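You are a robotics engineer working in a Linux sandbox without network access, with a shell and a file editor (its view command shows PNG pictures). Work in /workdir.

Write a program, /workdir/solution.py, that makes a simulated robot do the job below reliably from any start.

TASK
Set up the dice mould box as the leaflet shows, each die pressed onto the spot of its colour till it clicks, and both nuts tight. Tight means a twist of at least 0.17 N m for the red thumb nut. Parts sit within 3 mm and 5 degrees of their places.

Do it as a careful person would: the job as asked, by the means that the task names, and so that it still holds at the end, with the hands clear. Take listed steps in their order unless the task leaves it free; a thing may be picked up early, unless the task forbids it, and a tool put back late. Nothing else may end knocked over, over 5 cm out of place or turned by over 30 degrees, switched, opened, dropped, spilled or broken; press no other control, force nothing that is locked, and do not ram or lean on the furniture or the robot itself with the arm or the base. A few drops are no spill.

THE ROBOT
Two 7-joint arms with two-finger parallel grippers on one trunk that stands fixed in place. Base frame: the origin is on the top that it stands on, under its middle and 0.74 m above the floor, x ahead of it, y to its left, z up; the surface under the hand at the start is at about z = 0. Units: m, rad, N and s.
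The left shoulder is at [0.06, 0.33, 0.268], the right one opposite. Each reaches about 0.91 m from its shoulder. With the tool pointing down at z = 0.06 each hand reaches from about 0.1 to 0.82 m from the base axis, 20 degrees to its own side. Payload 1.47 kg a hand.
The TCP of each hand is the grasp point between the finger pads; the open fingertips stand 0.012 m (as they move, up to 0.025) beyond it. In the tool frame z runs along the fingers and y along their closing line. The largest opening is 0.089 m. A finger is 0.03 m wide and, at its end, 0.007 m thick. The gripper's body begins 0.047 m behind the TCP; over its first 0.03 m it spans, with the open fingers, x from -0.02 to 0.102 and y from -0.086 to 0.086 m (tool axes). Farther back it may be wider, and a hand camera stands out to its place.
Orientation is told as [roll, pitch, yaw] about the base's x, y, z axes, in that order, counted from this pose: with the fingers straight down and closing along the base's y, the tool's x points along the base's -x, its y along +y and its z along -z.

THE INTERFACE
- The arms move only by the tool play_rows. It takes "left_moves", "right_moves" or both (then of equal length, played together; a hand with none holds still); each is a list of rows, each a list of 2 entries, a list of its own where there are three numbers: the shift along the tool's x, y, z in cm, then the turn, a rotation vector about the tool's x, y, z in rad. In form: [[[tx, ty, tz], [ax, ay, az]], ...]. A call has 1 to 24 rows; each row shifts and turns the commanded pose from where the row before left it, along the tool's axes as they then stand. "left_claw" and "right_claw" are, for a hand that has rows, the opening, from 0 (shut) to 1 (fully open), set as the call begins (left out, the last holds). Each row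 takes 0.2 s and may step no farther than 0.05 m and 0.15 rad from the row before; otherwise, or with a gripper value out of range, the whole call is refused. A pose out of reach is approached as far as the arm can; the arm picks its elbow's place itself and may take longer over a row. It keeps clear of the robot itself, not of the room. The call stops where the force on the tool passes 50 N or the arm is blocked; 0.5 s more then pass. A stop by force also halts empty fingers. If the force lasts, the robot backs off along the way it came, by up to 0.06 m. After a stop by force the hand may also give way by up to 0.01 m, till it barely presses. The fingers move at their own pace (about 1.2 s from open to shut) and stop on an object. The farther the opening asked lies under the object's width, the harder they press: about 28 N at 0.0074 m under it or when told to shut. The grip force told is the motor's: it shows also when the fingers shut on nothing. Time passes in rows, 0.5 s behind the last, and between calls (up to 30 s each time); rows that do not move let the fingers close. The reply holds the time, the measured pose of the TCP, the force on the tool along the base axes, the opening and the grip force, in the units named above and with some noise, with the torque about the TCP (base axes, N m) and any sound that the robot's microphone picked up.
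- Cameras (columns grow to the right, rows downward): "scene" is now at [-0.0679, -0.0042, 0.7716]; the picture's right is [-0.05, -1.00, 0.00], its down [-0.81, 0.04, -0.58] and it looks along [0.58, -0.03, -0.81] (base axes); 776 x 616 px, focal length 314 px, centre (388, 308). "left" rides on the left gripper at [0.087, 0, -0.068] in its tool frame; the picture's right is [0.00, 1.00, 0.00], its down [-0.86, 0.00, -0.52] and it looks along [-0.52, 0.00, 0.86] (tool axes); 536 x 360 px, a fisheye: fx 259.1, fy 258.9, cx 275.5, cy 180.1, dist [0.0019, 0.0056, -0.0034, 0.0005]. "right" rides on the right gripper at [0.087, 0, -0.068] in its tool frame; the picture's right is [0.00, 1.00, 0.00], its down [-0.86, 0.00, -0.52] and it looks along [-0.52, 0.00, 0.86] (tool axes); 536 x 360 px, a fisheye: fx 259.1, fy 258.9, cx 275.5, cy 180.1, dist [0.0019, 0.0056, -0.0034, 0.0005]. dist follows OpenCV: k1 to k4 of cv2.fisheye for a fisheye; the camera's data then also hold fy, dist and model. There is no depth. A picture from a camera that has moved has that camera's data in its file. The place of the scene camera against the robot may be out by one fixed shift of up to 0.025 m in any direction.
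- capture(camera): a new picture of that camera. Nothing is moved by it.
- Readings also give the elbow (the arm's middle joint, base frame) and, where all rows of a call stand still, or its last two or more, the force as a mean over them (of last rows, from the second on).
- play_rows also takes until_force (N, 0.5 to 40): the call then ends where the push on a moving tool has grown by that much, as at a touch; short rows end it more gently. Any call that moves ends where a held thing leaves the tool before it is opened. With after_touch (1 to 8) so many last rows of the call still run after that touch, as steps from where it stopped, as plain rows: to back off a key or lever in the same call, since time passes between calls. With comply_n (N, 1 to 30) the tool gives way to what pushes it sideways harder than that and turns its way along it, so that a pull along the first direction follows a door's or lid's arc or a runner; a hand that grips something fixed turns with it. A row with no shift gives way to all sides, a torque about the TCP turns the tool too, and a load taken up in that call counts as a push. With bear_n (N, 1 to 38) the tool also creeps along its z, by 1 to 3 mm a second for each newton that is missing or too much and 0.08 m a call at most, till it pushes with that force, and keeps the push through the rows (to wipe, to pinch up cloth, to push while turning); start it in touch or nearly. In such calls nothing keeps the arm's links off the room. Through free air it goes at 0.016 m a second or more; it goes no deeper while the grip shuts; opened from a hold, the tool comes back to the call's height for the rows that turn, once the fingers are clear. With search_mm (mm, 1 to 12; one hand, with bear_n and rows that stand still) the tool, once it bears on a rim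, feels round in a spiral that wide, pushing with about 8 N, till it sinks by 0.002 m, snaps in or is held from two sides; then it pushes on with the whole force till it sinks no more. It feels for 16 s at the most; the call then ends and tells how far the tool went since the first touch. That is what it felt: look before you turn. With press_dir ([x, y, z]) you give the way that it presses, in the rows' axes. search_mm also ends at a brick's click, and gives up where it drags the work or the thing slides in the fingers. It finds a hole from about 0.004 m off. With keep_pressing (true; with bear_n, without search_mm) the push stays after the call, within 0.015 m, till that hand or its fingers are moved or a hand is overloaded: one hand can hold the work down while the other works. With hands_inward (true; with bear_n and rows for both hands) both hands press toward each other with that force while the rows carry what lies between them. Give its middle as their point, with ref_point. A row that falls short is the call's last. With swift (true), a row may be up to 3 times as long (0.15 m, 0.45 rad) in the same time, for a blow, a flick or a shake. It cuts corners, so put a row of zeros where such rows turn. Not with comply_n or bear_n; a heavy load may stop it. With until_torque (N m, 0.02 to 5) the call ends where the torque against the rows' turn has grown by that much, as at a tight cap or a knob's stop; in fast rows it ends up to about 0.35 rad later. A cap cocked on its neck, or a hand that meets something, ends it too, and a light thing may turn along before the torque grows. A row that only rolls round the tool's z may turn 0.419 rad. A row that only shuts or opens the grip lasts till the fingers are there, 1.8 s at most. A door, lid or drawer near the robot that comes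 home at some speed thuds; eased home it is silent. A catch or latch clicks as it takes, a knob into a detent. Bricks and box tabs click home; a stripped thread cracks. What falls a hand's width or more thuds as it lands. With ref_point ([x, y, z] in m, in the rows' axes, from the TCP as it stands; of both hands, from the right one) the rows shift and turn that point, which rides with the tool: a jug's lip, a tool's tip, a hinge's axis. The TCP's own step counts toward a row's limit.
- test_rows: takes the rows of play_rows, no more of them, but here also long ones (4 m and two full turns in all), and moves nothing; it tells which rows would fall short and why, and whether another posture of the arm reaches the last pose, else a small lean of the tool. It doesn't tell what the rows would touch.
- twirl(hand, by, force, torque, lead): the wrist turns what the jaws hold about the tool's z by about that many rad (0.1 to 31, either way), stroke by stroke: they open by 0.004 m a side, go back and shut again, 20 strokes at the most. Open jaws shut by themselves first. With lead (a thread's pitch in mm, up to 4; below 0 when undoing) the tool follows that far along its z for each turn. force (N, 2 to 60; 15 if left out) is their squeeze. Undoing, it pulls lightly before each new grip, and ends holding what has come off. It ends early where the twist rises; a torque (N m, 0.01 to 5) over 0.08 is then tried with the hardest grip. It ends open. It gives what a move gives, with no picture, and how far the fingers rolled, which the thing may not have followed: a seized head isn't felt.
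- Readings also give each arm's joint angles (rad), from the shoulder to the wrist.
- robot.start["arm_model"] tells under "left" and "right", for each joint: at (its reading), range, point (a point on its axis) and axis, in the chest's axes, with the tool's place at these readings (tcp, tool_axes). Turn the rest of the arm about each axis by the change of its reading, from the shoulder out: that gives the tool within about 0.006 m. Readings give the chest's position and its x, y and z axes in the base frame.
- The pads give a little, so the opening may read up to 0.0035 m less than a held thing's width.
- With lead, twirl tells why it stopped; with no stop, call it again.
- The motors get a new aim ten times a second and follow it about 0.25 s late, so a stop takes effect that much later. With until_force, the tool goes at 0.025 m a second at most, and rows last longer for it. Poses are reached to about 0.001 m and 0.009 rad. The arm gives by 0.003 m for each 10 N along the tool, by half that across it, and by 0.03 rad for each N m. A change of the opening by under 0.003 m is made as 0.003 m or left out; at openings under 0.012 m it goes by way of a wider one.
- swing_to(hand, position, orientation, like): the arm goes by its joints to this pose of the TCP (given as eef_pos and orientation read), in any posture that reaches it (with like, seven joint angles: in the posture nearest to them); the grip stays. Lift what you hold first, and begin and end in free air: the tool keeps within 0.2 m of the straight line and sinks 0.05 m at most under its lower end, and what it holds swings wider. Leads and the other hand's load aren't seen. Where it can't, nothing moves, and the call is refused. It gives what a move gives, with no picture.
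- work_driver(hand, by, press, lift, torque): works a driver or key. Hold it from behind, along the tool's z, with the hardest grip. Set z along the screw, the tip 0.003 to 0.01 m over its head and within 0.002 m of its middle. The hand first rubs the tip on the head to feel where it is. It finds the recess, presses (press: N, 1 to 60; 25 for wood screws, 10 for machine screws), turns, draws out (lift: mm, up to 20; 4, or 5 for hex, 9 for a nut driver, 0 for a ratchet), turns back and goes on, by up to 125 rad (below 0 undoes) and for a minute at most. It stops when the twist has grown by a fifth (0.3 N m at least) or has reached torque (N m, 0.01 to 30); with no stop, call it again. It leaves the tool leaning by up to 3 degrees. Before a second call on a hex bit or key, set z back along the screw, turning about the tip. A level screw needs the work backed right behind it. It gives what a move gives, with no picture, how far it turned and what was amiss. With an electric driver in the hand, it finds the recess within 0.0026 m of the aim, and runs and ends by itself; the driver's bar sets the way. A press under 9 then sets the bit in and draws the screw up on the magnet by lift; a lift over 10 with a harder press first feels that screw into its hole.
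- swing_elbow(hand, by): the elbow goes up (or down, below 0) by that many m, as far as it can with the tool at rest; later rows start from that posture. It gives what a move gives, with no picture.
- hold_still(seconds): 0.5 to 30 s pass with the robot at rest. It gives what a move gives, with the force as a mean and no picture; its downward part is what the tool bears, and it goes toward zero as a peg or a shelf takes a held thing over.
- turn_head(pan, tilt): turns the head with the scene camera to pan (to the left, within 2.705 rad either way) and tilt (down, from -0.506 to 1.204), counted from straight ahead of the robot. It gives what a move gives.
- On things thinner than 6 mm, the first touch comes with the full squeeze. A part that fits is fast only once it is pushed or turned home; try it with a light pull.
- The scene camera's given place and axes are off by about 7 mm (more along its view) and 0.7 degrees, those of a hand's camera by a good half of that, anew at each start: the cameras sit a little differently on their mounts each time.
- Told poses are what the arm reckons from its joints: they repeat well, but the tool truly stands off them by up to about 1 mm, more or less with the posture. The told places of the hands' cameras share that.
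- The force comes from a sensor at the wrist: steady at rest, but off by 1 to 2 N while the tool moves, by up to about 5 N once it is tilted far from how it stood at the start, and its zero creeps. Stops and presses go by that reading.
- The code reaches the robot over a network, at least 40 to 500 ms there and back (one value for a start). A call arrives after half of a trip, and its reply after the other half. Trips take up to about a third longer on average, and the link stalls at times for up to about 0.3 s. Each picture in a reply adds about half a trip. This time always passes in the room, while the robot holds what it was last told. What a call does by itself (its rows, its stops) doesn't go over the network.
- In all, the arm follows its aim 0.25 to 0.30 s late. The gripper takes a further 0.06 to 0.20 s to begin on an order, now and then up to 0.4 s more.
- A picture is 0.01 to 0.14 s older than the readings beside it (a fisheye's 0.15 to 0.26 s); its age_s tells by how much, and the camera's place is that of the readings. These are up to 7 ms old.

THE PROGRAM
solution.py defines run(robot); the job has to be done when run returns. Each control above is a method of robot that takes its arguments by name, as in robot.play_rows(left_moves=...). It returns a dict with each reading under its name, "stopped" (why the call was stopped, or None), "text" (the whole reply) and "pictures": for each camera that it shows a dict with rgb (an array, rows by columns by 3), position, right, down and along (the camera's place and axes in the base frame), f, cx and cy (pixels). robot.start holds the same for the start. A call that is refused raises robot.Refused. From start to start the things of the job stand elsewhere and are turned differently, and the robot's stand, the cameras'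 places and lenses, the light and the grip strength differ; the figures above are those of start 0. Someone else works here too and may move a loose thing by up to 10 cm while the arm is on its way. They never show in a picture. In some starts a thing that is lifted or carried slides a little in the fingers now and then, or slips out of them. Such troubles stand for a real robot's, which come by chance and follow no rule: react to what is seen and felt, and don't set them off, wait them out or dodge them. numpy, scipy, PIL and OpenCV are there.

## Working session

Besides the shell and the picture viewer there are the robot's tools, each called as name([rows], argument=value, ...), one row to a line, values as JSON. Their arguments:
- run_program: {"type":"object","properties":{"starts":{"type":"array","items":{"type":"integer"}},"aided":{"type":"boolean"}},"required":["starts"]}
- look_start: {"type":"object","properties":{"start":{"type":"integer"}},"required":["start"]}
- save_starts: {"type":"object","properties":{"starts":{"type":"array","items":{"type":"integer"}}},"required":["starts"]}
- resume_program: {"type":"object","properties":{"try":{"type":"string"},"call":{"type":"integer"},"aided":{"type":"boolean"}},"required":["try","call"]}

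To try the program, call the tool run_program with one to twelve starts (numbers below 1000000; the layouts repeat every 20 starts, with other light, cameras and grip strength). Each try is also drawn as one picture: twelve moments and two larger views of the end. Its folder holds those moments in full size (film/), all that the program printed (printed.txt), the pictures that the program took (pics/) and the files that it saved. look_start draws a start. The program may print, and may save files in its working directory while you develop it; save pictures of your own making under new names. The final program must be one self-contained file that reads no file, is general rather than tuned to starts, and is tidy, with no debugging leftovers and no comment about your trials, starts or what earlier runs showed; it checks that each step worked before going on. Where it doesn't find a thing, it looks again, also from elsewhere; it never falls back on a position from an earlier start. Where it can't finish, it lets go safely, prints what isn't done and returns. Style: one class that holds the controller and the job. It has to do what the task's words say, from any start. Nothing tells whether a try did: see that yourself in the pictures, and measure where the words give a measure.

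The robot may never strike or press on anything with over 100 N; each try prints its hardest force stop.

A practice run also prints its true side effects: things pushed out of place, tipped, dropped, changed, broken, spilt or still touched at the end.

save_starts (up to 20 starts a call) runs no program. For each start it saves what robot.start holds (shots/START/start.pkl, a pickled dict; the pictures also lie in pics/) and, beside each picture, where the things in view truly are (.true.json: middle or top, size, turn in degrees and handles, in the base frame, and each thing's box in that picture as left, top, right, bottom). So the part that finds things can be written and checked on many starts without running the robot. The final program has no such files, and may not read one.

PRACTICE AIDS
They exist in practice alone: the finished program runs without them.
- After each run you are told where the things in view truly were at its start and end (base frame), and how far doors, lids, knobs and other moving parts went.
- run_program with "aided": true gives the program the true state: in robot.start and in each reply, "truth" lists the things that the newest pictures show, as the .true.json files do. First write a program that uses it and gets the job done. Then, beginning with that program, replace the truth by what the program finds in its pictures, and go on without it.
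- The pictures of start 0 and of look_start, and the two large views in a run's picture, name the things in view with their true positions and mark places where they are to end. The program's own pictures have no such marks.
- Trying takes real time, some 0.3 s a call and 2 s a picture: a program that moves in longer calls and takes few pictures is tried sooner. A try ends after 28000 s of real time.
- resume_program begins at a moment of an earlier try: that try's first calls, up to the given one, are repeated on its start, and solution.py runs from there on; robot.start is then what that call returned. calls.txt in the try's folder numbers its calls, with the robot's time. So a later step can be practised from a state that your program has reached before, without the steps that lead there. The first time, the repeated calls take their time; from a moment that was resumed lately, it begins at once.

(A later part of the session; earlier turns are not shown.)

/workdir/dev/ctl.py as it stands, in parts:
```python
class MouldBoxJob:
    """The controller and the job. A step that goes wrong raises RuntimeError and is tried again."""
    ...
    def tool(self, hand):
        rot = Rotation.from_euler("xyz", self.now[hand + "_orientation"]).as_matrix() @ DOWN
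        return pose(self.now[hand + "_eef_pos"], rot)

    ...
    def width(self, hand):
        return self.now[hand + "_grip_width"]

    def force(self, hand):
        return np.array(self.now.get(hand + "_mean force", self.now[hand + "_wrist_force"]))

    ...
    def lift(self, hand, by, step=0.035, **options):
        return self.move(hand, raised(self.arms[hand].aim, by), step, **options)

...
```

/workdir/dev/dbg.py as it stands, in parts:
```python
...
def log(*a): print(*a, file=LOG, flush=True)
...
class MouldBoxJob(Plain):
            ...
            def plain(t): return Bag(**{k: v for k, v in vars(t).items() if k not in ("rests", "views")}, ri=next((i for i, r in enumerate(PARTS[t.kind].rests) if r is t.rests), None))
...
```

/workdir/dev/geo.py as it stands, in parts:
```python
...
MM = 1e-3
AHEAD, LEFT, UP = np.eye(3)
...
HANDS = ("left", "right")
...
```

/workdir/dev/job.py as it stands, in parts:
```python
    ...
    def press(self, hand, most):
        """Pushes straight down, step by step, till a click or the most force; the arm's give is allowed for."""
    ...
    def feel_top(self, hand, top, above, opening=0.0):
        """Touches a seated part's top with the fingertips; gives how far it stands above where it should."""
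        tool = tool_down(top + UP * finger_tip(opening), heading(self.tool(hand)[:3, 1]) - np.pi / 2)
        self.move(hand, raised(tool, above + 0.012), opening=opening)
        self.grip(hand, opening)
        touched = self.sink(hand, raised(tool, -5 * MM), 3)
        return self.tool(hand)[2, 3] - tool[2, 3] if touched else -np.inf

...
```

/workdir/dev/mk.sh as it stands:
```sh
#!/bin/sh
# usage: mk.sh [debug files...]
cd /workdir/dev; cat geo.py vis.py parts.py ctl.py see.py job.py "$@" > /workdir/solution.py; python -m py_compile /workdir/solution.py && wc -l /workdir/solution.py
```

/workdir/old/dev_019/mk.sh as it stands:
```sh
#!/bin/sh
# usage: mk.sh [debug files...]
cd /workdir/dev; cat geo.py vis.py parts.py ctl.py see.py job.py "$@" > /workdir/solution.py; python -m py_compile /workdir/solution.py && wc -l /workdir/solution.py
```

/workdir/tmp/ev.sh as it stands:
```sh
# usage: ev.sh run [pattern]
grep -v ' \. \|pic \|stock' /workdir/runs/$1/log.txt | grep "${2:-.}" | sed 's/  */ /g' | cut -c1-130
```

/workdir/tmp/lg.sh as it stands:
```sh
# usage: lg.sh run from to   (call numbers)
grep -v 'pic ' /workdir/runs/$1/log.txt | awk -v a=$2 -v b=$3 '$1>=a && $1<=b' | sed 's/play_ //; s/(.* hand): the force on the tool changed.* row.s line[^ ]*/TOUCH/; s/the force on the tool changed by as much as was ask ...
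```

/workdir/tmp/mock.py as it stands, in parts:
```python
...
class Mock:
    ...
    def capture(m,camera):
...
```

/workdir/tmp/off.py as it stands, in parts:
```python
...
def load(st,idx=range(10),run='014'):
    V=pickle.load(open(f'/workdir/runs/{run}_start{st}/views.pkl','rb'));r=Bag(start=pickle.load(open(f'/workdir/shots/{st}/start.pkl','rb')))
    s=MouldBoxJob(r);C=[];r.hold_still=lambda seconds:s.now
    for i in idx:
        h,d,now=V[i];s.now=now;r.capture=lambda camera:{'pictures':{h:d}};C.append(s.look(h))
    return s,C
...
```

```bash
cd /workdir; for s in 4 6 8 9 11; do echo == $s; sh tmp/ev.sh 022_start$s | grep -A12 "put_in .* frame" | head -14; done
```

```text
== 4
 669 1023.2 put_in left frame
 673 1026.6 base True 0.84 [-0.2 3.2 -0. ] -0.7
 677 1029.8 load frame 1 True 0.81 [-0.2 0.1 -0.2 2. -4. 3.3]|0.82 [-0.2 0.1 -0.3 2.3 -4.6 3.3]|0.81 [-0.2 0.1 -8.2 1.6 -4.3 3.2] 
 677 1029.8 lower_in left 0.024
 684 1068.9 lower_in -> False
 689 1073.8 base True 0.79 [-3.6 3.5 -0. ] 34.6
 693 1077.0 load frame 1 True 0.81 [ 0.3 -0.1 -0.6 6.7 -8.6 -1.4]|0.82 [ 0.3 -0.1 -0.7 7.3 -8.7 -1.6]|0.82 [ 0.4 -0.1 -8.7 7.1 -8.
 699 1086.0 side 1 base 0.86 [ 0.1 -2.1 1. 0.4 1.2 1.6] cpu 0.6
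 699 1086.0 load frame 2 True 0.71 [-0. 0.1 0.8 -6.4 2.2 -0.5]|0.71 [-0. 0.1 0.8 -6.7 2.1 -0.4]|0.71 [-0.1 0. -7.2 -6.8 2.2 -0.5] 
 699 1086.0 lower_in left 0.024
 706 1101.1 lower_in -> True
 712 1107.6 !! put_in the frame part is not home
 712 1107.6 !! fill the frame part is not home
 712 1107.6 free_hands
== 6
1373 2295.1 put_in left frame
1377 2301.0 base True 0.91 [-1.1 -0.3 0. ] -1.5
1381 2305.1 load frame 1 True 0.88 [-0.1 0.2 -0.6 4.8 -9.5 0.8]|0.88 [-0. 0.2 -0.6 4.7 -9.8 0.7]|0.88 [ 0.1 0.2 -8.6 4.5 -9.8 0.7]
1381 2305.1 lower_in left 0.024
1386 2331.4 lower_in -> True
1392 2339.2 !! put_in the frame part is not home
1392 2339.2 !! fill the frame part is not home
1392 2339.2 free_hands
1396 2346.3 survey frame
1440 2392.4 base True 0.41 [ 3.9 1.4 -0. ] -19.6
1440 2392.4 hunt frame 
1457 2423.6 hunt -> True
1457 2423.6 fill post
1457 2423.6 !! fill no post part is in reach
== 8
 698 1166.2 put_in left frame
 702 1171.6 base True 0.88 [0.2 2.3 0. ] -4.0
 706 1175.7 load frame 1 True 0.81 [ -0.1 0.5 -1. 5.6 -11. 0.3]|0.81 [ -0.1 0.5 -1.1 6.1 -11.6 0.4]|0.81 [ -0. 0.6 -9. 4.7 -11.6 0
 706 1175.7 lower_in left 0.024
 713 1204.4 lower_in -> True
 719 1211.3 !! put_in the frame part is not home
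 719 1211.3 !! fill the frame part is not home
 719 1211.3 free_hands
 722 1217.4 survey frame
 766 1264.7 base True 0.50 [-2.5 -2.9 0. ] 5.4
 766 1264.7 hunt frame 
 783 1295.5 hunt -> True
 783 1295.5 fill post
 783 1295.5 !! fill no post part is in reach
== 9
 800 1208.2 put_in right frame
 804 1213.2 base True 0.85 [3.6 1.5 0. ] 6.0
 808 1216.5 load frame 1 True 0.85 [ 0.1 -0.3 -0.5 -4. -5.3 0.2]|0.85 [ 0.1 -0.3 -0.5 -4.2 -5.8 0.2]|0.85 [ 0.2 -0.3 -8.5 -3.7 -5.
 808 1216.5 lower_in right 0.024
 815 1238.9 lower_in -> True
 821 1245.3 !! put_in the frame part is not home
 821 1245.3 !! fill the frame part is not home
 821 1245.3 free_hands
 823 1250.0 survey frame
 867 1288.1 base True 0.51 [-2.9 0. 0. ] -0.1
 867 1288.1 hunt frame 
 884 1316.1 hunt -> True
 884 1316.1 fill post
 884 1316.1 !! fill no post part is in reach
== 11
 764 1172.6 put_in right frame
 768 1176.5 base True 0.88 [ 1.5 -0.4 0. ] 3.1
 772 1179.6 load frame 1 True 0.79 [-0.1 0.4 -0.1 4.1 -0.7 -0.8]|0.79 [-0.1 0.4 -0.2 4.9 -1.7 -1. ]|0.79 [-0.1 0.4 -8. 3.3 -0.8 -1
 772 1179.6 lower_in right 0.024
 778 1191.3 lower_in -> True
 784 1197.3 fill nut
 784 1197.3 choose nut right True 0.6 [615.8 98.1 27.6] open 41
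 788 1201.1 inspect nut 0.59 [-1.1 -2.8 0. ] truth 
 788 1201.1 choose nut right True 0.3 [614.7 95.3 27.6] open 41
 792 1203.9 inspect nut 0.58 [ 0.1 -0.6 0. ] truth 
 792 1203.9 choose nut right True 0.2 [614.9 94.6 27.6] open 41
 796 1206.6 inspect nut 0.62 [ 0.2 -0.2 -0. ] truth 
 796 1206.6 choose nut right True 0.1 [615. 94.5 27.6] open 41
```

```bash
cd /workdir; cat > tmp/pr.py <<'E'
import sys,re
for name in sys.argv[1:]:
    out=[];kind=None
    for l in open(f'/workdir/runs/{name}/log.txt'):
        w=l.split()
        if len(w)>4 and w[2]=='put_in': kind=w[4]; mode='in'; F=0; z0=None
        if kind not in ('green','yellow','orange','red','purple','blue','pink'): continue
        if len(w)>3 and w[2]=='press': mode='P'+w[4]; z0=None
        m=re.search(r'\[([^\]]*)\] F \[([^\]]*)\] w([\d.]+)',l)
        if m and w[2]=='.':
            p=[float(x) for x in m[1].split()];f=[float(x) for x in m[2].split()]
            if z0 is None: z0=p
            if 'snap' in l or 'click' in l or 'limit' in l:
                out.append('%s:%s %.0f%s'%(kind,mode,F,'!!' if 'limit' in l else '')); 
            F=f[2]
    print(name,' | '.join(out))
E
python tmp/pr.py 019_start0 019_start11 019_start14 019_start18 022_start4 022_start6 022_start8 022_start9 022_start11 022_start18; sh tmp/lg.sh 022_start6 290 306 120;  sh tmp/lg.sh 022_start6 488 503 120
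```

```text
019_start0 green:P20 6 | yellow:P20 13 | orange:P36 16 | red:P20 18 | purple:P36 23 | blue:P20 10 | pink:P20 15
019_start11 green:P36 20 | yellow:P20 13 | orange:P36 18 | red:P36 22 | purple:P20 12 | blue:P36 18 | pink:P36 17
019_start14 green:P20 6 | yellow:P20 12 | orange:P36 17 | red:P20 15 | purple:P20 10 | blue:P20 13 | pink:P20 10
019_start18 
022_start4 green:P20 30 | yellow:P20 17 | orange:P36 26 | red:P36 24 | purple:in 0 | blue:P20 11 | pink:P36 23
022_start6 green:P36 22 | yellow:P36 24!! | yellow:P36 11!! | yellow:P36 8!! | yellow:P36 9!! | yellow:P36 20 | orange:P20 17 | red:P20 12 | purple:P36 22 | blue:P36 20 | pink:P36 24
022_start8 green:P20 15 | yellow:P20 17 | orange:P20 11 | red:P20 15 | purple:P20 15 | blue:P20 7 | pink:P20 12
022_start9 green:P36 22 | yellow:P20 12 | orange:P36 12 | red:P20 19 | purple:P20 11 | blue:P20 11 | pink:P36 25
022_start11 green:P36 23 | yellow:P20 13 | orange:P36 18 | red:P36 21 | purple:P20 13 | blue:P36 24 | pink:P20 19
022_start18 green:P20 10 | yellow:in 0 | orange:P36 25 | red:P36 25 | purple:P20 18
 290 443.6 . r 9 force=4 [480.9 -27.8 58.5] F [ 0.3 0.1 -0.2] w16.8 row 9 (right hand): TOUCH
 290 443.6 lower_in -> True
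 290 443.6 press right 20
 291 444.9 . r 2 [480.9 -27.9 58.4] F [ 0.5 -0.3 5.6] w16.8 
 292 446.1 . r 2 [480.8 -27.7 58.3] F [ 0.3 0.1 10.1] w16.8 
 293 447.4 . r 2 [481. -27.7 58.3] F [ 0.7 -0.9 16.1] w16.8 
 294 448.6 . r 2 [480.9 -27.8 58.2] F [-0.1 -0.4 19.2] w16.8 
 295 450.3 . r 4 [480.9 -27.8 58.5] F [ 0.2 0. -0.5] w16.8 
 296 452.1 . r 1 _claw=0.26 [480.9 -27.8 58.5] F [ 0.1 0.1 -0.7] w22.4 
 297 453.5 . r 3 [482.4 -27.3 93. ] F [-0.1 0.2 -1. ] w22.4 
 297 453.5 feel_top right 0.00016325284920205158
 298 455.1 . r 1 _claw=0 [480.2 -27.2 90.8] F [ 0. 0. -1.] w0.0 
 299 456.1 . r 1 _claw=0 [480.2 -27.2 90.8] F [ 0. -0.1 -1. ] w0.0 
 300 459.2 . r 12 force=3 [479.6 -27.5 76. ] F [-1.2 0.2 0.4] w0.0 row 12 (right hand): TOUCH
 300 459.2 feel_top -> -0.0020000000000000018
 300 459.2 press right 36
 301 460.5 . r 2 [479.9 -27.7 76. ] F [-1.1 -0.1 3.9] w0.0 
 302 461.7 . r 2 [477.7 -28.1 72.8] F [-2.6 0. 6.6] w0.0 
 303 463.0 . r 2 [476.9 -27.9 71.8] F [-2.7 0.7 10.9] w0.0 
 304 464.2 . r 2 [475.6 -28.8 71. ] F [-2.9 -1.1 7.6] w0.8 row 2 (right hand): the force on the tool passed its limit at
 304 464.2 !! press row 2 (right hand): the force on the tool passed its limit at 99 N (the readings are from after the 
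 304 464.2 !! put_in row 2 (right hand): the force on the tool passed its limit at 99 N (the readings are from after the
 304 464.2 !! fill row 2 (right hand): the force on the tool passed its limit at 99 N (the readings are from after the s
 304 464.2 free_hands
 306 466.1 . r 4 [476.1 -27.6 111.2] F [ 0.4 -0.1 -0.6] w0.0 
 488 754.4 . r 2 force=5 [479.3 -28.9 59.5] F [-0.2 0.1 0.6] w16.8 row 2 (right hand): TOUCH
 488 754.4 lower_in -> True
 488 754.4 press right 20
 489 755.6 . r 2 [479.1 -28.8 59.4] F [ 0.8 -0.1 5.7] w16.8 
 490 756.9 . r 2 [479.3 -28.9 59.3] F [-0.5 -0.8 11.9] w16.8 
 491 758.1 . r 2 [479. -29.1 59.2] F [-0.2 0.7 17.1] w16.8 
 492 759.4 . r 2 [478.9 -28.9 59.2] F [ 0.3 0. 19.8] w16.8 
 493 761.0 . r 4 [479. -29.4 59.5] F [-0.2 0.1 0.4] w16.8 
 494 762.2 . r 1 _claw=0.26 [479. -29.4 59.4] F [-0.1 0.1 -0.1] w22.4 
 495 763.7 . r 3 [478.5 -29.3 94.2] F [-0.4 0.3 -0.3] w22.4 
 495 763.7 feel_top right 0.0016676350016305228
 496 765.2 . r 1 _claw=0 [479.1 -30.3 91.2] F [-0.1 0.2 -0.3] w0.0 
 497 766.3 . r 1 _claw=0 [479.1 -30.2 91.3] F [-0.1 0. -0.4] w0.0 
 498 769.7 . r 13 force=3 [479.2 -30. 76.5] F [-0.8 -0.2 0.2] w0.0 row 13 (right hand): TOUCH
 498 769.7 feel_top -> -0.0015000000000000013
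 498 769.7 press right 36
 499 771.0 . r 2 [477.6 -31.2 74.5] F [-1.9 -0.6 3.3] w0.0 
 500 772.3 . r 2 [477.3 -30.9 74. ] F [-1.9 0.2 8.5] w0.0 
 501 774.0 . r 2 [474.8 -31.5 71.8] F [-1.8 -1.2 3.3] w0.0 row 2 (right hand): the force on the tool passed its limit at
 501 774.0 !! press row 2 (right hand): the force on the tool passed its limit at 80 N (the readings are from after the 
 501 774.0 !! put_in row 2 (right hand): the force on the tool passed its limit at 80 N (the readings are from after the
 501 774.0 !! fill row 2 (right hand): the force on the tool passed its limit at 80 N (the readings are from after the s
 501 774.0 free_hands
 503 775.9 . r 4 [475.8 -31.2 110.8] F [-0.3 0. -0.5] w0.0 
```

```bash
cd /workdir; grep -h " press " runs/01[0-8]*/log.txt 2>/dev/null | awk '{print $3,$5}' | sort | uniq -c; grep -n -B3 -A8 "press left 20\|press right 20" runs/022_start4/log.txt | head -14 | cut -c1-150; ls old; grep -n "press(" old/*/job.py old/*.py 2>/dev/null | cut -c1-160 | head -20
```

```text
     17 press 20
      8 press 24
      7 press 36
      2 press 42
      5 press False
      5 press True
102- 141  200.9       . play_ l 2 ear_n=8 ch_mm=3 [ 401.4 -129.2   57.8] F [-1.2  0.3  7.6] w21.5    
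103- 142  201.9       . play_ l 2 force=5 [ 402.  -130.3   57.3] F [-7.1  3.1 15.4] w21.5    
104- 142  201.9       lower_in -> True
105: 142  201.9     press left 20
106- 143  202.9       . play_ l 2  [ 402.5 -131.3   57.2] F [-5.5  1.5 20.4] w21.5    
107- 144  204.0       . play_ l 2  [ 402.4 -131.2   57.1] F [-6.   2.6 26. ] w21.5    
108- 145  205.0       . play_ l 2  [ 402.9 -131.3   56.3] F [-5.8  2.7 30.3] w21.5    
109- 146  206.0       . play_ l 2  [ 402.8 -130.6   53.7] F [-3.3  0.8 30.3] w21.5    
110- 147  207.0       . play_ l 2  [ 401.2 -129.9   48.8] F [-6.2  1.  29.4] w21.5  snap  
111- 148  208.5       . play_ l 4  [ 401.  -129.8   48.7] F [-6.8  3.1 11.8] w21.1    
112- 149  209.9     . play_ l 1 _claw=0.31 [ 401.  -129.8   48.6] F [ 0.  -0.2  0. ] w26.7    
113- 150  211.1     . play_ l 3  [ 404.2 -128.3   78.6] F [ 0.1 -0.8 -0.6] w26.7    
--
152- 187  275.5       . play_ l 11 force=5 [ 431.8 -120.7   67.8] F [ 0.2 -0.7  0.1] w16.8    
base.py
cam.py
ctl.py
dbg.py
dev_019
dv.py
e1.py
e_assembly.py
geo.py
parts.py
vis.py
old/dev_019/job.py:241:    def press(self, hand, most):
old/dev_019/job.py:324:            self.press(hand, 20)
old/dev_019/job.py:349:                    self.press(hand, force)
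old/dev_019/job.py:358:            self.press(hand, 12)
```

```bash
cd /workdir; for d in 004 005 006 007 008 009 010 011 012; do echo == $d; ls runs/${d}_start0 | tr '\n' ' '; echo; grep -i "snap\|click" runs/${d}_start0/printed.txt runs/${d}_start0/log.txt 2>/dev/null | head -4 | cut -c1-220; done
```

```text
== 004
a0.pkl a0.png calls.txt film.png printed.txt solution.py 
== 005
a1.pkl a1.png b0.pkl b0.png b1.pkl b1.png b2.pkl b2.png b3.pkl b3.png b4.pkl b4.png b5.pkl b5.png b6.pkl b6.png b7.pkl b7.png calls.txt film.png printed.txt solution.py 
== 006
base0.pkl base0.png base1.pkl base1.png blu0.pkl blu0.png blu1.pkl blu1.png blu2.pkl blu2.png calls.txt film.png frame.pkl frame.png gre0.pkl gre0.png gre1.pkl gre1.png gre2.pkl gre2.png nut.pkl nut.png ora0.pkl ora0.png ora1.pkl ora1.png ora2.pkl ora2.png pin0.pkl pin0.png pin1.pkl pin1.png pin2.pkl pin2.png post0.pkl post0.png post1.pkl post1.png post2.pkl post2.png printed.txt pur0.pkl pur0.png pur1.pkl pur1.png pur2.pkl pur2.png rack0.pkl rack0.png rack1.pkl rack1.png red2.pkl red2.png solution.py yel0.pkl yel0.png yel1.pkl yel1.png yel2.pkl yel2.png 
== 007
calls.txt film.png g0.pkl g0.png g1.pkl g1.png g2.pkl g2.png g3.pkl g3.png g4.pkl g4.png g5.pkl g5.png left0.pkl left0.png left1.pkl left1.png left10.pkl left10.png left11.pkl left11.png left12.pkl left12.png left13.pkl left13.png left14.pkl left14.png left2.pkl left2.png left3.pkl left3.png left4.pkl left4.png left5.pkl left5.png left6.pkl left6.png left7.pkl left7.png left8.pkl left8.png left9.pkl left9.png own0.pkl own0.png own1.pkl own1.png own2.pkl own2.png own3.pkl own3.png own4.pkl own4.png own5.pkl own5.png printed.txt right0.pkl right0.png right1.pkl right1.png right10.pkl right10.png right11.pkl right11.png right12.pkl right12.png right13.pkl right13.png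 right14.pkl right14.png right2.pkl right2.png right3.pkl right3.png right4.pkl right4.png right5.pkl right5.png right6.pkl right6.png right7.pkl right7.png right8.pkl right8.png right9.pkl right9.png solution.py 
== 008
blue0.pkl blue0.png blue1.pkl blue1.png blue2.pkl blue2.png blue3.pkl blue3.png calls.txt film.png frame0.pkl frame0.png frame1.pkl frame1.png frame2.pkl frame2.png frame3.pkl frame3.png green0.pkl green0.png green1.pkl green1.png green2.pkl green2.png green3.pkl green3.png nut0.pkl nut0.png nut1.pkl nut1.png nut2.pkl nut2.png nut3.pkl nut3.png orange0.pkl orange0.png orange1.pkl orange1.png orange2.pkl orange2.png orange3.pkl orange3.png pink0.pkl pink0.png pink1.pkl pink1.png pink2.pkl pink2.png pink3.pkl pink3.png post0.pkl post0.png post1.pkl post1.png post2.pkl post2.png post3.pkl post3.png printed.txt purple0.pkl purple0.png purple1.pkl purple1.png purple2.pkl purple2.png purple3.pkl purple3.png rack0.pkl rack0.png rack1.pkl rack1.png rack2.pkl rack2.png rack3.pkl rack3.png red1.pkl red1.png red2.pkl red2.png red3.pkl red3.png solution.py yellow0.pkl yellow0.png yellow1.pkl yellow1.png yellow2.pkl yellow2.png yellow3.pkl yellow3.png 
== 009
calls.txt film.png printed.txt solution.py 
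== 010
calls.txt film.png p0.png p1.png p2.png p3.png printed.txt q0.png q1.png q2.png q3.png solution.py 
== 011
calls.txt film.png greenA.png greenB.png greenC.png greenD.png greenE.png orangeA.png orangeB.png orangeC.png orangeD.png orangeE.png printed.txt solution.py yellowA.png yellowB.png yellowC.png yellowD.png yellowE.png 
runs/011_start0/printed.txt:bear15 t=48.0 p=[494.  -29.4  55.8] F=[-2.86  3.44 12.48] M=[0.17, 0.2, 0.0] w=21.6 g=27.6 stop=None {'heard': 'snap'}
== 012
calls.txt f0.png f1.png f2.png f3.png f4.png film.png n0.png n1.png o0.png o1.png printed.txt r0.png r1.png solution.py w0.png w1.png w2.png w3.png x0.png x1.png x2.png x3.png y0.png y1.png y2.png y3.png 
```

```bash
cd /workdir; cut -c1-170 runs/011_start0/printed.txt | head -70; for f in $(grep -l " press .* 24" runs/01*/log.txt); do echo $f; grep -A7 " press .* 24" $f | grep -v "pic" | head -18 | sed 's/  */ /g' | cut -c1-110; done | head -60
```

```text
green 0.755544067100548 [ 0.66 -0.37  0.9   0.96]
at t=16.5 p=[ 651.6 -381.8   24.7] F=[-0.8 -0.3  2.6] M=[0.01, -0.02, -0.01] w=35.3 g=0.0 stop=None {}
grip t=17.9 p=[ 651.9 -381.4   25.3] F=[-0.89  0.29  3.24] M=[0.02, 0.02, 0.0] w=18.0 g=28.1 stop=None {}
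inA [ -0.08   0.42  -0.33  10.49   9.19 -48.79] 0.4616819257066062
offer t=22.4 p=[ 469.6 -199.9   99.2] F=[ 0.  -0.3 -0.3] M=[0.07, 0.0, -0.03] w=18.0 g=27.7 stop=None {}
near t=27.4 p=[ 470.2 -141.   153.6] F=[-0.1  0.3  0.2] M=[-0.05, -0.02, 0.04] w=33.8 g=0.1 stop=None {}
fromB [ -0.87  -0.06   0.88   3.4   -2.37 -20.69] 0.5146756617068595
atB t=28.9 p=[ 471.2 -164.2  122.7] F=[0.1 0.2 0.3] M=[-0.02, 0.0, 0.03] w=33.8 g=0.2 stop=None {}
gripB t=30.3 p=[ 471.3 -163.7  122.6] F=[-0.04  0.54  0.35] M=[-0.03, 0.04, 0.09] w=21.6 g=28.1 stop=None {}
   A t=30.3 p=[ 470.1 -200.3   99.5] F=[-0.15 -0.83 -0.17] M=[0.14, -0.08, -0.06] w=18.0 g=28.2 stop=None {}
openA t=31.4 p=[ 470.5 -163.8  121.9] F=[-0.03  0.32  0.32] M=[0.03, -0.03, 0.05] w=21.6 g=28.3 stop=None {}
inB [ 0.09  0.34 -0.47  5.38 -7.63 58.38] 0.3360246412459807
target [492.64 -29.33  55.07]
hover [  1.14  -0.24  -0.76  -3.88 -10.53 -21.66] 0.12183263170834925
down t=45.7 p=[493.6 -29.6  61.4] F=[-0.1  0.3  0.4] M=[0.01, -0.02, 0.01] w=21.6 g=27.7 stop=stopped in row 5 (left hand): the force on the tool changed by as much as wa
bear8 t=46.9 p=[493.6 -29.6  57. ] F=[0.19 0.42 2.79] M=[0.09, 0.02, 0.01] w=21.6 g=27.9 stop=None {}
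bear15 t=48.0 p=[494.  -29.4  55.8] F=[-2.86  3.44 12.48] M=[0.17, 0.2, 0.0] w=21.6 g=27.6 stop=None {'heard': 'snap'}
bear25 t=49.2 p=[494.2 -29.5  55.7] F=[-8.37  8.38 23.66] M=[0.27, 0.18, 0.02] w=21.6 g=28.1 stop=None {}
bear36 t=50.3 p=[494.7 -29.2  50.7] F=[-11.44  11.38  29.66] M=[0.21, 0.18, 0.01] w=21.6 g=28.3 stop=None {}
open t=52.3 p=[494.2 -28.8  50.6] F=[-0.11  0.14  0.25] M=[0.02, -0.01, 0.0] w=28.1 g=0.0 stop=None {}
yellow 0.8057917785971846 [ 0.53 -0.23  4.6   0.79]
at t=65.5 p=[ 529.4 -211.8   24.7] F=[-1.4 -0.5  3.8] M=[-0.07, 0.03, -0.03] w=34.9 g=0.0 stop=None {}
grip t=67.1 p=[ 529.2 -211.3   25.2] F=[-1.39 -0.42  4.71] M=[-0.04, 0.08, 0.0] w=17.6 g=27.3 stop=None {}
inA [ -1.45  -0.18   0.56 -12.32  11.84   1.57] 0.7237804593584728
offer t=76.3 p=[ 469.2 -200.2  100.7] F=[ 0.1 -0.1 -0.1] M=[0.04, 0.02, -0.02] w=17.6 g=28.1 stop=None {}
near t=79.1 p=[ 467.3 -134.2  139.2] F=[-0.4  0.1  0.3] M=[-0.01, -0.06, 0.09] w=33.8 g=0.2 stop=None {}
fromB [ 0.75 -0.82  0.57 19.17 -1.03  7.96] 0.4799356524141324
atB t=80.6 p=[ 468.7 -158.   110.9] F=[-1.9  3.3  6.8] M=[-0.23, -0.1, -0.04] w=34.6 g=1.5 stop=None {}
gripB t=82.0 p=[ 468.2 -161.1  115.6] F=[-2.25  1.81  9.8 ] M=[-0.08, -0.02, 0.07] w=16.9 g=28.2 stop=None {}
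   A t=82.0 p=[ 469.5 -199.6   96.9] F=[ 2.05 -1.97 -9.69] M=[-0.34, 0.03, -0.13] w=17.6 g=27.9 stop=None {}
openA t=83.1 p=[ 470.7 -159.1  114.3] F=[-1.08  1.65 10.44] M=[-0.19, -0.21, 0.11] w=16.9 g=28.1 stop=None {}
inB [ 0.04  1.41 -0.14 17.5  -2.6  31.07] 0.3325238349566816
target [520.62 -12.66  55.26]
hover [  0.73   1.1    0.82   4.08 -21.16  26.94] 0.1870221892342265
down t=99.2 p=[520.8 -13.   53.4] F=[-0.2 -0.8 -7.5] M=[-0.06, -0.01, 0.01] w=16.9 g=28.1 stop=None {}
bear8 t=100.3 p=[521.2 -13.5  52. ] F=[-0.23 -2.25 -3.92] M=[0.16, 0.16, -0.01] w=16.9 g=28.1 stop=None {}
bear15 t=101.5 p=[521.4 -13.8  51.5] F=[-4.17  0.25  3.63] M=[0.17, 0.17, -0.03] w=16.9 g=28.0 stop=None {}
bear25 t=102.6 p=[521.6 -13.8  51.5] F=[-9.34  3.41 13.48] M=[0.19, 0.19, 0.0] w=16.9 g=27.6 stop=None {}
bear36 t=103.8 p=[521.5 -13.8  51.3] F=[-14.3    6.73  24.19] M=[0.22, 0.25, 0.03] w=16.9 g=28.1 stop=None {}
open t=106.2 p=[520.4 -12.4  51.6] F=[-0.39  0.02 -1.92] M=[0.01, -0.01, -0.01] w=28.4 g=0.0 stop=None {}
orange 0.9120542746862204 [ 0.61 -0.34  1.65  1.53]
at t=119.6 p=[ 614.2 -359.3   24.6] F=[-0.3 -0.3  1. ] M=[0.0, 0.0, 0.01] w=34.9 g=0.2 stop=stopped in row 4 (right hand): the force on the tool changed by as much as was
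grip t=121.0 p=[ 613.9 -359.2   25.3] F=[-1.12 -0.18  1.91] M=[0.04, 0.04, 0.0] w=17.6 g=28.3 stop=None {}
inA [ 0.23 -0.04 -0.94 14.09 -3.89 -9.92] 0.6412717038424083
offer t=125.7 p=[ 469.6 -201.4  100.8] F=[-0.3 -0.1 -0.2] M=[0.05, -0.02, -0.06] w=17.6 g=28.0 stop=None {}
near t=128.4 p=[ 470.1 -139.4  137.5] F=[0.2 0.5 0.2] M=[-0.06, 0.01, 0.01] w=34.6 g=0.1 stop=None {}
fromB [ 0.08  0.3   0.07  0.02 -3.58 -1.78] 0.5042210499836273
atB t=130.0 p=[ 470.5 -161.8  108.4] F=[0.1 2.  3.1] M=[0.13, -0.05, 0.09] w=41.8 g=11.6 stop=None {}
gripB t=130.9 p=[ 470.4 -162.1  106.5] F=[-0.42  2.71  3.1 ] M=[0.1, -0.03, 0.1] w=41.0 g=18.6 stop=None {}
   A t=130.9 p=[ 469.9 -202.    99.9] F=[ 0.38 -2.71 -2.9 ] M=[-0.16, 0.04, -0.1] w=17.6 g=27.8 stop=None {}
openA t=131.8 p=[ 470.3 -161.4  105.5] F=[-0.15  1.41  1.43] M=[-0.05, 0.01, 0.0] w=31.3 g=1.2 stop=stopped in row 1 (left hand): the held thing left the tool; the comman
inB [0. 0. 0. 0. 0. 0.] 0.0
target [548.13   2.78  56.8 ]
hover [-0.18  0.7  -0.02 -2.4  -0.82 -8.23] 0.013379988119140072
down t=147.9 p=[548.3   2.5  52.9] F=[ 0.  -0.1 -0.2] M=[0.01, 0.01, 0.0] w=0.0 g=23.0 stop=None {}
bear8 t=149.1 p=[549.    2.5  44.4] F=[-0.45  0.19  1.44] M=[0.01, 0.04, 0.0] w=0.0 g=23.1 stop=None {}
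bear15 t=150.3 p=[549.1   2.5  44.4] F=[-5.38  3.56 13.08] M=[0.16, 0.19, -0.01] w=0.0 g=22.9 stop=None {}
bear25 t=151.4 p=[549.1   2.5  44.4] F=[-10.62   6.78  23.48] M=[0.25, 0.34, 0.0] w=0.0 g=22.5 stop=None {}
bear36 t=152.6 p=[549.2   2.4  44.4] F=[-16.38  10.14  34.44] M=[0.4, 0.48, -0.02] w=0.0 g=22.7 stop=None {}
open t=154.6 p=[549.2   2.7  44.3] F=[0.05 0.01 0.29] M=[-0.02, 0.01, -0.01] w=28.1 g=0.0 stop=None {}
runs/015_start0/log.txt
 119 264.1 press left 24
 120 265.1 . play_ l 2 [519.9 -12.8 55.4] F [-1.3 1.2 4.1] w17.6 
 121 266.1 . play_ l 2 [521. -12.9 55.1] F [-1.2 1.9 7. ] w17.6 
 122 267.0 . play_ l 2 [521. -12.9 55.1] F [-3.1 3.4 10.6] w17.6 
 123 268.0 . play_ l 2 [521. -13. 55.] F [-3. 4. 13.6] w17.6 
 124 269.0 . play_ l 2 [521.2 -12.9 54.9] F [-4. 3.6 16. ] w17.6 
 125 269.9 . play_ l 2 [521.4 -12.7 54.5] F [-3.1 4.2 18.2] w17.6 
 126 270.9 . play_ l 2 [522.2 -12.3 54.2] F [-2.1 3.6 19.5] w18.0 
runs/015_start11/log.txt
 98 169.3 press right 24
 99 170.2 . play_ r 2 [ 603. -147.4 56.6] F [-4.4 0. 8.4] w21.5 
 100 171.2 . play_ r 2 [ 603. -147.4 56.6] F [-4.3 -0.3 11.2] w21.5 
 101 172.2 . play_ r 2 [ 603.1 -147.4 56.6] F [-6.1 -0.5 14.9] w21.5 
 102 173.2 . play_ r 2 [ 603.2 -147.4 56.4] F [-5.3 -0.8 17.4] w21.5 
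 103 174.3 . play_ r 2 [ 603.7 -147.5 56.2] F [-4.8 -0.1 19.8] w21.5 
 104 175.3 . play_ r 2 [ 603.8 -147.5 55.8] F [-3.9 -0.3 22. ] w21.5 
 105 176.3 . play_ r 2 [ 602.7 -147.7 55. ] F [-8.6 -1.2 24.7] w21.5 snap 
--
 139 242.0 press left 24
 140 243.0 . play_ l 2 [ 572.8 -129.2 59.7] F [-3.1 1.2 4. ] w16.6 
 141 244.0 . play_ l 2 [ 572.9 -129.1 59.6] F [-4.2 1.2 6.3] w16.6 
 142 245.0 . play_ l 2 [ 572.8 -129.1 59.5] F [-4. 1.4 8.7] w16.6 
 143 246.0 . play_ l 2 [ 572.8 -128.8 59.3] F [-3.1 1.4 10.6] w16.6 
 144 247.0 . play_ l 2 [ 572.9 -128.9 59.1] F [-3.9 2.4 13.3] w16.6 
 145 248.0 . play_ l 2 [ 572.7 -128.9 59. ] F [-3.8 2.9 15.7] w16.6 
 146 249.0 . play_ l 2 [ 573.9 -128.3 58.2] F [-3.5 3.6 18. ] w16.6 snap 
--
runs/015_start5/log.txt
 108 202.6 press left 24
 109 203.7 . play_ l 2 [579.2 -27.8 57.7] F [0.5 0.6 2.9] w21.6 
 110 204.8 . play_ l 2 [579.3 -27.8 57.6] F [-0.7 1.7 6. ] w21.6 
 111 205.9 . play_ l 2 [579.4 -27.8 57.6] F [-2.5 3. 9.3] w21.6 
 112 207.0 . play_ l 2 [579.6 -27.6 57.6] F [-2.6 2.8 12.6] w21.6 
 113 208.1 . play_ l 2 [579.7 -27.6 57.6] F [-4.2 3.9 15.9] w21.6 
 114 209.2 . play_ l 2 [579.7 -27.6 57.5] F [-3.7 3.3 18. ] w21.6 
 115 210.4 . play_ l 2 [579.8 -27.7 57.4] F [-3.2 3.7 20.3] w21.6 
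```

```bash
cd /workdir; cat dev/probe.py; sed -n 190,202p runs/022_start6/calls.txt | cut -c1-160
```

```text
import pickle, time
np.set_printoptions(precision=3, suppress=True, linewidth=200)
def run(robot):
    now = robot.start
    st = 18 if now["right_eef_pos"][0] < 0.2 else 11
    first = pickle.load(open(f"/workdir/shots/{st}/start.pkl", "rb"))
    j = MouldBoxJob(Bag(start=first)); j.robot = robot; j.now = now
    for h in HANDS: j.arms[h].aim = j.tool(h)
    print(j.joints("right"), j.joints("left"))
    def rows(poses):
        out, aim = [], j.arms["right"].aim
        for t in poses:
            s, aim = inv(aim) @ t, t
            out.append([(s[:3, 3] * 100).tolist(), turn_vec(s[:3, :3]).tolist()])
        return out
    def test(name, poses):
        r = robot.test_rows(right_moves=rows(poses))
        print(name, {k: v for k, v in r.items() if k not in ("pictures",) and not k.startswith(("left", "right", "chest", "head"))})
    a = j.arms["right"].aim
    if st == 18:
        test("up", [raised(a, z) for z in np.arange(0.02, 0.3, 0.02)])
        test("up long", [raised(a, 0.3)])
        test("back", [backed(a, z) for z in np.arange(0.02, 0.3, 0.02)])
        test("small", [raised(a, 0.02)])
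        test("out", [raised(a, 0.04), pose([0.2, -0.1, 0.04]) @ a])
        j.move("right", pose([0.0, 0, 0.04]) @ a); j.move("right", pose([0.25, -0.15, 0.1]) @ a)
    else:
        j.leaflet = flat_pose(0.295, -0.03, 0)
        got = []
        play = j.play
        j.play = lambda hand, poses, opening=None: got.extend(poses)
        j.travel("right", j.station("right", 0.32, 40, 0.34))
        j.play = play
        print(len(got), [p[:3, 3].round(2).tolist() for p in got[::4]])
        test("park24", got[:24]); test("park long", got[1::2][:24])
    for _ in range(2):
        t = j.now["time_s"]; print("before", j.joints("right"), j.now["right_elbow"], j.tool("right")[:3, 3])
        j.call("swing_elbow", hand="right", by=0.3)
        print("after", j.joints("right"), j.now["right_elbow"], j.tool("right")[:3, 3], j.now["time_s"] - t, j.now["stopped"], "nominal", j.solve("right", j.tool("right"))[0])
    print(j.now["text"][:300])
    if st == 11:
        test("park24", got[:24])
        for k in range(0, len(got), 6):
            j.play("right", got[k:k + 6]); print(j.joints("right"), j.now["right_elbow"], j.tool("right")[:3, 3], j.solve("right", j.tool("right"))[0])
190 291.8 s play_rows
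191 292.8 s play_rows
192 295.3 s play_rows
193 296.6 s play_rows
194 297.8 s play_rows
195 299.0 s play_rows
196 300.3 s play_rows
197 301.9 s play_rows
198 303.4 s play_rows
199 304.8 s play_rows
200 306.4 s play_rows
201 307.5 s play_rows
202 310.7 s play_rows
```

```bash
cd /workdir; cat > dev/probe.py <<'E'

import pickle, time
np.set_printoptions(precision=1, suppress=True, linewidth=200)
def run(robot):
    now = robot.start
    first = pickle.load(open("/workdir/shots/6/start.pkl", "rb"))
    if "arm_model" in now: first = now
    j = MouldBoxJob(Bag(start=first)); j.robot = robot; j.now = now
    for h in HANDS: j.arms[h].aim = j.tool(h)
    h = "left"; plain = j.call
    def call(c, **k):
        stop = plain(c, **k)
        if j.verbose: print("   ", (j.tool(h)[:3, 3] - top) * 1e3, j.force(h), "w%.1f" % (j.width(h) * 1e3), "g%.0f" % j.now[h + "_gripper_force"], stop[:80], j.now.get("heard", ""))
        j.clicks = 0
        return stop
    j.call = call; j.verbose = False
    top = np.array([0.4807, -0.0264, 0.0526]); rot = j.tool(h)[:3, :3]
    for opening, off, most in ((8, (0, 0), 42), (8, (0, 1.5), 42), (8, (3, -1.5), 42), (6, (0, 0), 42), (12, (0, 1), 42)):
        j.verbose = False
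        try:
            height = j.feel_top(h, top + rot @ [off[0] * MM, off[1] * MM, 0] - UP * opening * MM * 0.71, 0.008, opening * MM)
            print("open", opening, off, "height %.1f" % (height * 1e3), "w%.1f" % (j.width(h) * 1e3)); j.verbose = True
            j.press(h, most)
        except RuntimeError as e: print("!!", e)
        j.verbose = False; j.lift(h, 0.025)
    j.lift(h, 0.03, opening=0.05); robot.capture(camera=h)
E
sh dev/mk.sh probe.py
```

```text
1732 /workdir/solution.py
```

resume_program(try="022_start6", call=199)

```text
start 6: the program crashed; ended at 325 s after 13 calls; force stops 0; side effects: none; picture: runs/023_start6/film.png
truly, at the start (base frame, m): mould base middle [0.499, -0.043, 0.044], turned 90.0 degrees; grooved post middle [0.615, 0.089, 0.029], turned -156.0 degrees; grooved post middle [0.596, 0.15, 0.029], turned 165.0 degrees; grooved post middle [0.652, 0.267, 0.029], turned -140.0 degrees; grooved post middle [0.598, 0.29, 0.029], turned 176.0 degrees; long acrylic wall middle [0.459, 0.221, 0.03], turned 86.0 degrees; long acrylic wall middle [0.515, 0.218, 0.03], turned 86.0 degrees; short acrylic wall middle [0.467, 0.356, 0.03], turned 86.0 degrees; short acrylic wall middle [0.523, 0.352, 0.03], turned 86.0 degrees; clamp frame middle [0.427, -0.304, 0.005], turned 91.0 degrees; red four-sided die middle [0.599, -0.199, 0.006], turned -137.0 degrees; orange six-sided die middle [0.627, -0.431, 0.01], turned 8.0 degrees; yellow eight-sided die middle [0.628, -0.254, 0.009], turned 30.0 degrees; green ten-sided die middle [0.579, -0.347, 0.01], turned -31.0 degrees; pink percentile die middle [0.543, -0.516, 0.01], turned -8.0 degrees; blue twelve-sided die middle [0.377, -0.125, 0.01],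 turned 111.0 degrees
truly, at the end (base frame, m): mould base middle [0.499, -0.043, 0.044], turned 90.0 degrees; grooved post middle [0.615, 0.089, 0.029], turned -156.0 degrees; grooved post middle [0.596, 0.15, 0.029], turned 165.0 degrees; grooved post middle [0.652, 0.267, 0.029], turned -140.0 degrees; grooved post middle [0.598, 0.29, 0.029], turned 176.0 degrees; long acrylic wall middle [0.459, 0.221, 0.03], turned 86.0 degrees; long acrylic wall middle [0.515, 0.218, 0.03], turned 86.0 degrees; short acrylic wall middle [0.467, 0.356, 0.03], turned 86.0 degrees; short acrylic wall middle [0.523, 0.352, 0.03], turned 86.0 degrees; clamp frame middle [0.427, -0.304, 0.005], turned 91.0 degrees; red four-sided die middle [0.599, -0.199, 0.006], turned -137.0 degrees; orange six-sided die middle [0.627, -0.431, 0.01], turned 8.0 degrees; yellow eight-sided die middle [0.481, -0.027, 0.033], turned -137.0 degrees; green ten-sided die middle [0.481, 0.005, 0.033], turned -97.0 degrees; pink percentile die middle [0.543, -0.516, 0.01], turned -8.0 degrees; blue twelve-sided die middle [0.377, -0.125, 0.01], turned 111.0 degrees
open 8 (0, 0) height -1.8 w8.8
    [ 0.  -0.3 18.4] [ 0.7 -0.7  7.8] w7.7 g13  
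    [-0.3  0.  18.3] [ 1.1 -0.7 12.6] w7.7 g13  
    [-0.1 -0.3 18.2] [ 0.3 -0.1 20.2] w7.7 g13  
    [ 0.5 -0.5 17.3] [ 2.4 -1.3 23.2] w7.7 g12  snap
    [ 0.5 -0.5 17.2] [ 0.7 -0.1 29.5] w7.7 g13  
    [ 0.5 -0.5 17.2] [ 0.1 -0.6 35.1] w7.7 g12  
    [ 0.6 -0.6 17.2] [ 0.  -0.1 41.8] w7.7 g13  
    [ 0.6 -0.6 17.1] [ 0.9  0.2 42.7] w8.0 g13  
    [ 0.3 -0.3 17.8] [ 2.6 -0.5  1.4] w7.2 g12  
Traceback (most recent call last):
  File "solution.py", line 1731, in run
    j.verbose = False; j.lift(h, 0.025)
                       ~~~~~~^^^^^^^^^^
  File "solution.py", line 728, in lift
    return self.move(hand, raised(self.arms[hand].aim, by), step, **options)
           ~~~~~~~~~^^^^^^^^^^^^^^^^^^^^^^^^^^^^^^^^^^^^^^^^^^^^^^^^^^^^^^^^
  File "solution.py", line 725, in move
    return self.play(hand, self.line(self.arms[hand].aim, target, step), **options)
           ~~~~~~~~~^^^^^^^^^^^^^^^^^^^^^^^^^^^^^^^^^^^^^^^^^^^^^^^^^^^^^^^^^^^^^^^
  File "solution.py", line 711, in play
    raise RuntimeError(stop)
RuntimeError: stopped in row 1 (left hand): the held thing left the tool; the commanded pose is now the measured one
```

```bash
cd /workdir; sed -i 's/j.verbose = False; j.lift(h, 0.025)/j.verbose = False; j.let_go(h, 0.02, 0.02)/; s/((8, (0, 0), 42), (8, (0, 1.5), 42)/((8, (0, 2), 42), (8, (0, -2), 42)/; s/(8, (3, -1.5), 42), (6, (0, 0), 42), (12, (0, 1), 42)/(8, (4, -1), 42), (12, (0, 1), 42)/' dev/probe.py; sh dev/mk.sh probe.py
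```

```text
1732 /workdir/solution.py
```

resume_program(try="022_start6", call=199)

```text
start 6: the program ran to its end; ended at 398 s after 58 calls; force stops 0; side effects: none; picture: runs/024_start6/film.png
truly, at the start (base frame, m): mould base middle [0.499, -0.043, 0.044], turned 90.0 degrees; grooved post middle [0.615, 0.089, 0.029], turned -156.0 degrees; grooved post middle [0.596, 0.15, 0.029], turned 165.0 degrees; grooved post middle [0.652, 0.267, 0.029], turned -140.0 degrees; grooved post middle [0.598, 0.29, 0.029], turned 176.0 degrees; long acrylic wall middle [0.459, 0.221, 0.03], turned 86.0 degrees; long acrylic wall middle [0.515, 0.218, 0.03], turned 86.0 degrees; short acrylic wall middle [0.467, 0.356, 0.03], turned 86.0 degrees; short acrylic wall middle [0.523, 0.352, 0.03], turned 86.0 degrees; clamp frame middle [0.427, -0.304, 0.005], turned 91.0 degrees; red four-sided die middle [0.599, -0.199, 0.006], turned -137.0 degrees; orange six-sided die middle [0.627, -0.431, 0.01], turned 8.0 degrees; yellow eight-sided die middle [0.628, -0.254, 0.009], turned 30.0 degrees; green ten-sided die middle [0.579, -0.347, 0.01], turned -31.0 degrees; pink percentile die middle [0.543, -0.516, 0.01], turned -8.0 degrees; blue twelve-sided die middle [0.377, -0.125, 0.01], turned 111.0 degrees
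truly, at the end (base frame, m): mould base middle [0.499, -0.043, 0.044], turned 90.0 degrees; grooved post middle [0.615, 0.089, 0.029], turned -156.0 degrees; grooved post middle [0.596, 0.15, 0.029], turned 165.0 degrees; grooved post middle [0.652, 0.267, 0.029], turned -140.0 degrees; grooved post middle [0.598, 0.29, 0.029], turned 176.0 degrees; long acrylic wall middle [0.459, 0.221, 0.03], turned 86.0 degrees; long acrylic wall middle [0.515, 0.218, 0.03], turned 86.0 degrees; short acrylic wall middle [0.467, 0.356, 0.03], turned 86.0 degrees; short acrylic wall middle [0.523, 0.352, 0.03], turned 86.0 degrees; clamp frame middle [0.427, -0.304, 0.005], turned 91.0 degrees; red four-sided die middle [0.599, -0.199, 0.006], turned -137.0 degrees; orange six-sided die middle [0.627, -0.431, 0.01], turned 8.0 degrees; yellow eight-sided die middle [0.481, -0.027, 0.033], turned -139.0 degrees; green ten-sided die middle [0.481, 0.005, 0.033], turned -97.0 degrees; pink percentile die middle [0.543, -0.516, 0.01], turned -8.0 degrees; blue twelve-sided die middle [0.377, -0.125, 0.01], turned 111.0 degrees
open 8 (0, 2) height -1.3 w8.8
    [-1.3 -0.5 18. ] [2.2 0.  5.5] w9.1 g1  
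    [-0.7 -0.3 17.1] [ 3.7 -0.8  9.1] w9.6 g18  
    [-0.8 -0.4 16.9] [ 3.5 -0.2 15.8] w9.6 g20  
    [-0.4 -0.1 16.7] [ 1.5 -0.4 21.8] w9.6 g20  
    [ 0.1 -0.2 16. ] [ 4.5 -2.  24.8] w9.1 g20  snap
    [ 0.2 -0.3 16. ] [ 3.  -0.5 32. ] w9.6 g19  
    [ 0.2 -0.2 16. ] [ 1.6  0.4 38.3] w9.6 g20  
    [ 0.2 -0.4 16. ] [ 1.5  0.4 42.4] w9.6 g20  
    [ 0.2 -0.3 17.5] [2.5 0.6 3. ] w7.2 g14  
open 8 (0, -2) height -1.0 w7.2
    [ 0.3  0.6 17.8] [-0.1 -1.   4.4] w7.2 g1  
    [ 0.2  0.7 17.4] [-0.5  0.5  9.9] w8.0 g1  
    [ 0.   0.8 16.9] [ 1.4 -1.9 14.1] w8.3 g2  
    [ 0.1  0.7 16.7] [ 0.  -1.1 20.1] w8.8 g3  
    [ 0.   0.7 16.4] [ 0.1 -0.4 25.7] w9.1 g3  
    [ 0.1  0.6 16.1] [ 0.9 -0.6 30.6] w9.6 g5  
    [ 0.2  0.6 15.6] [-0.4  0.1 36.8] w9.9 g19  
    [ 0.2  0.4 15.7] [-0.1  0.4 42.6] w9.9 g19  
    [ 0.   0.9 16.8] [-0.5  0.1  2.4] w8.3 g16  
open 8 (4, -1) height -1.4 w7.7
    [ 1.2 -3.2 17.4] [ 0.1 -0.5  4.4] w7.7 g0  
    [ 1.2 -3.3 17. ] [-0.4  0.1  9.2] w8.3 g1  
    [ 1.1 -3.2 16.5] [ 0.6 -0.9 14.3] w8.8 g2  
    [ 1.1 -3.2 16.2] [ 1.1 -1.  19.6] w9.1 g3  
    [ 1.2 -3.  16. ] [ 0.6 -0.4 25.5] w9.6 g4  
    [ 1.1 -3.2 15.6] [ 1.  -0.5 30.4] w9.9 g16  
    [ 1.3 -3.2 15.6] [-0.7 -0.1 38.3] w9.9 g16  
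    [ 1.3 -3.2 15.6] [-0.8  0.7 41.3] w9.9 g16  
    [ 1.2 -3.  15.9] [-1.7  1.3  2. ] w9.6 g16  
open 12 (0, 1) height -2.4 w12.0
    [ 0.3 -0.1 14.3] [ 1.8 -0.2  5.2] w12.0 g1  
    [-0.2  0.4 14. ] [ 3.1 -1.6  9.7] w12.8 g2  
    [ 0.   0.3 13.6] [ 1.9 -0.6 15.8] w13.1 g2  
    [ 0.  -0.2 13.2] [ 0.8 -0.1 21.8] w13.6 g16  
    [ 0.1 -0.1 13.1] [ 1.3 -0.2 27. ] w13.6 g16  
    [ 0.1 -0.1 13.1] [ 1.7 -0.2 32.3] w13.6 g16  
    [ 0.1  0.  13.1] [ 0.1 -0.3 39.7] w14.1 g15  
    [ 0.1 -0.1 13.1] [-0.4  0.9 43. ] w14.1 g16  
    [-0.1  0.1 13.5] [ 2.4 -0.8  0.8] w13.1 g16
```

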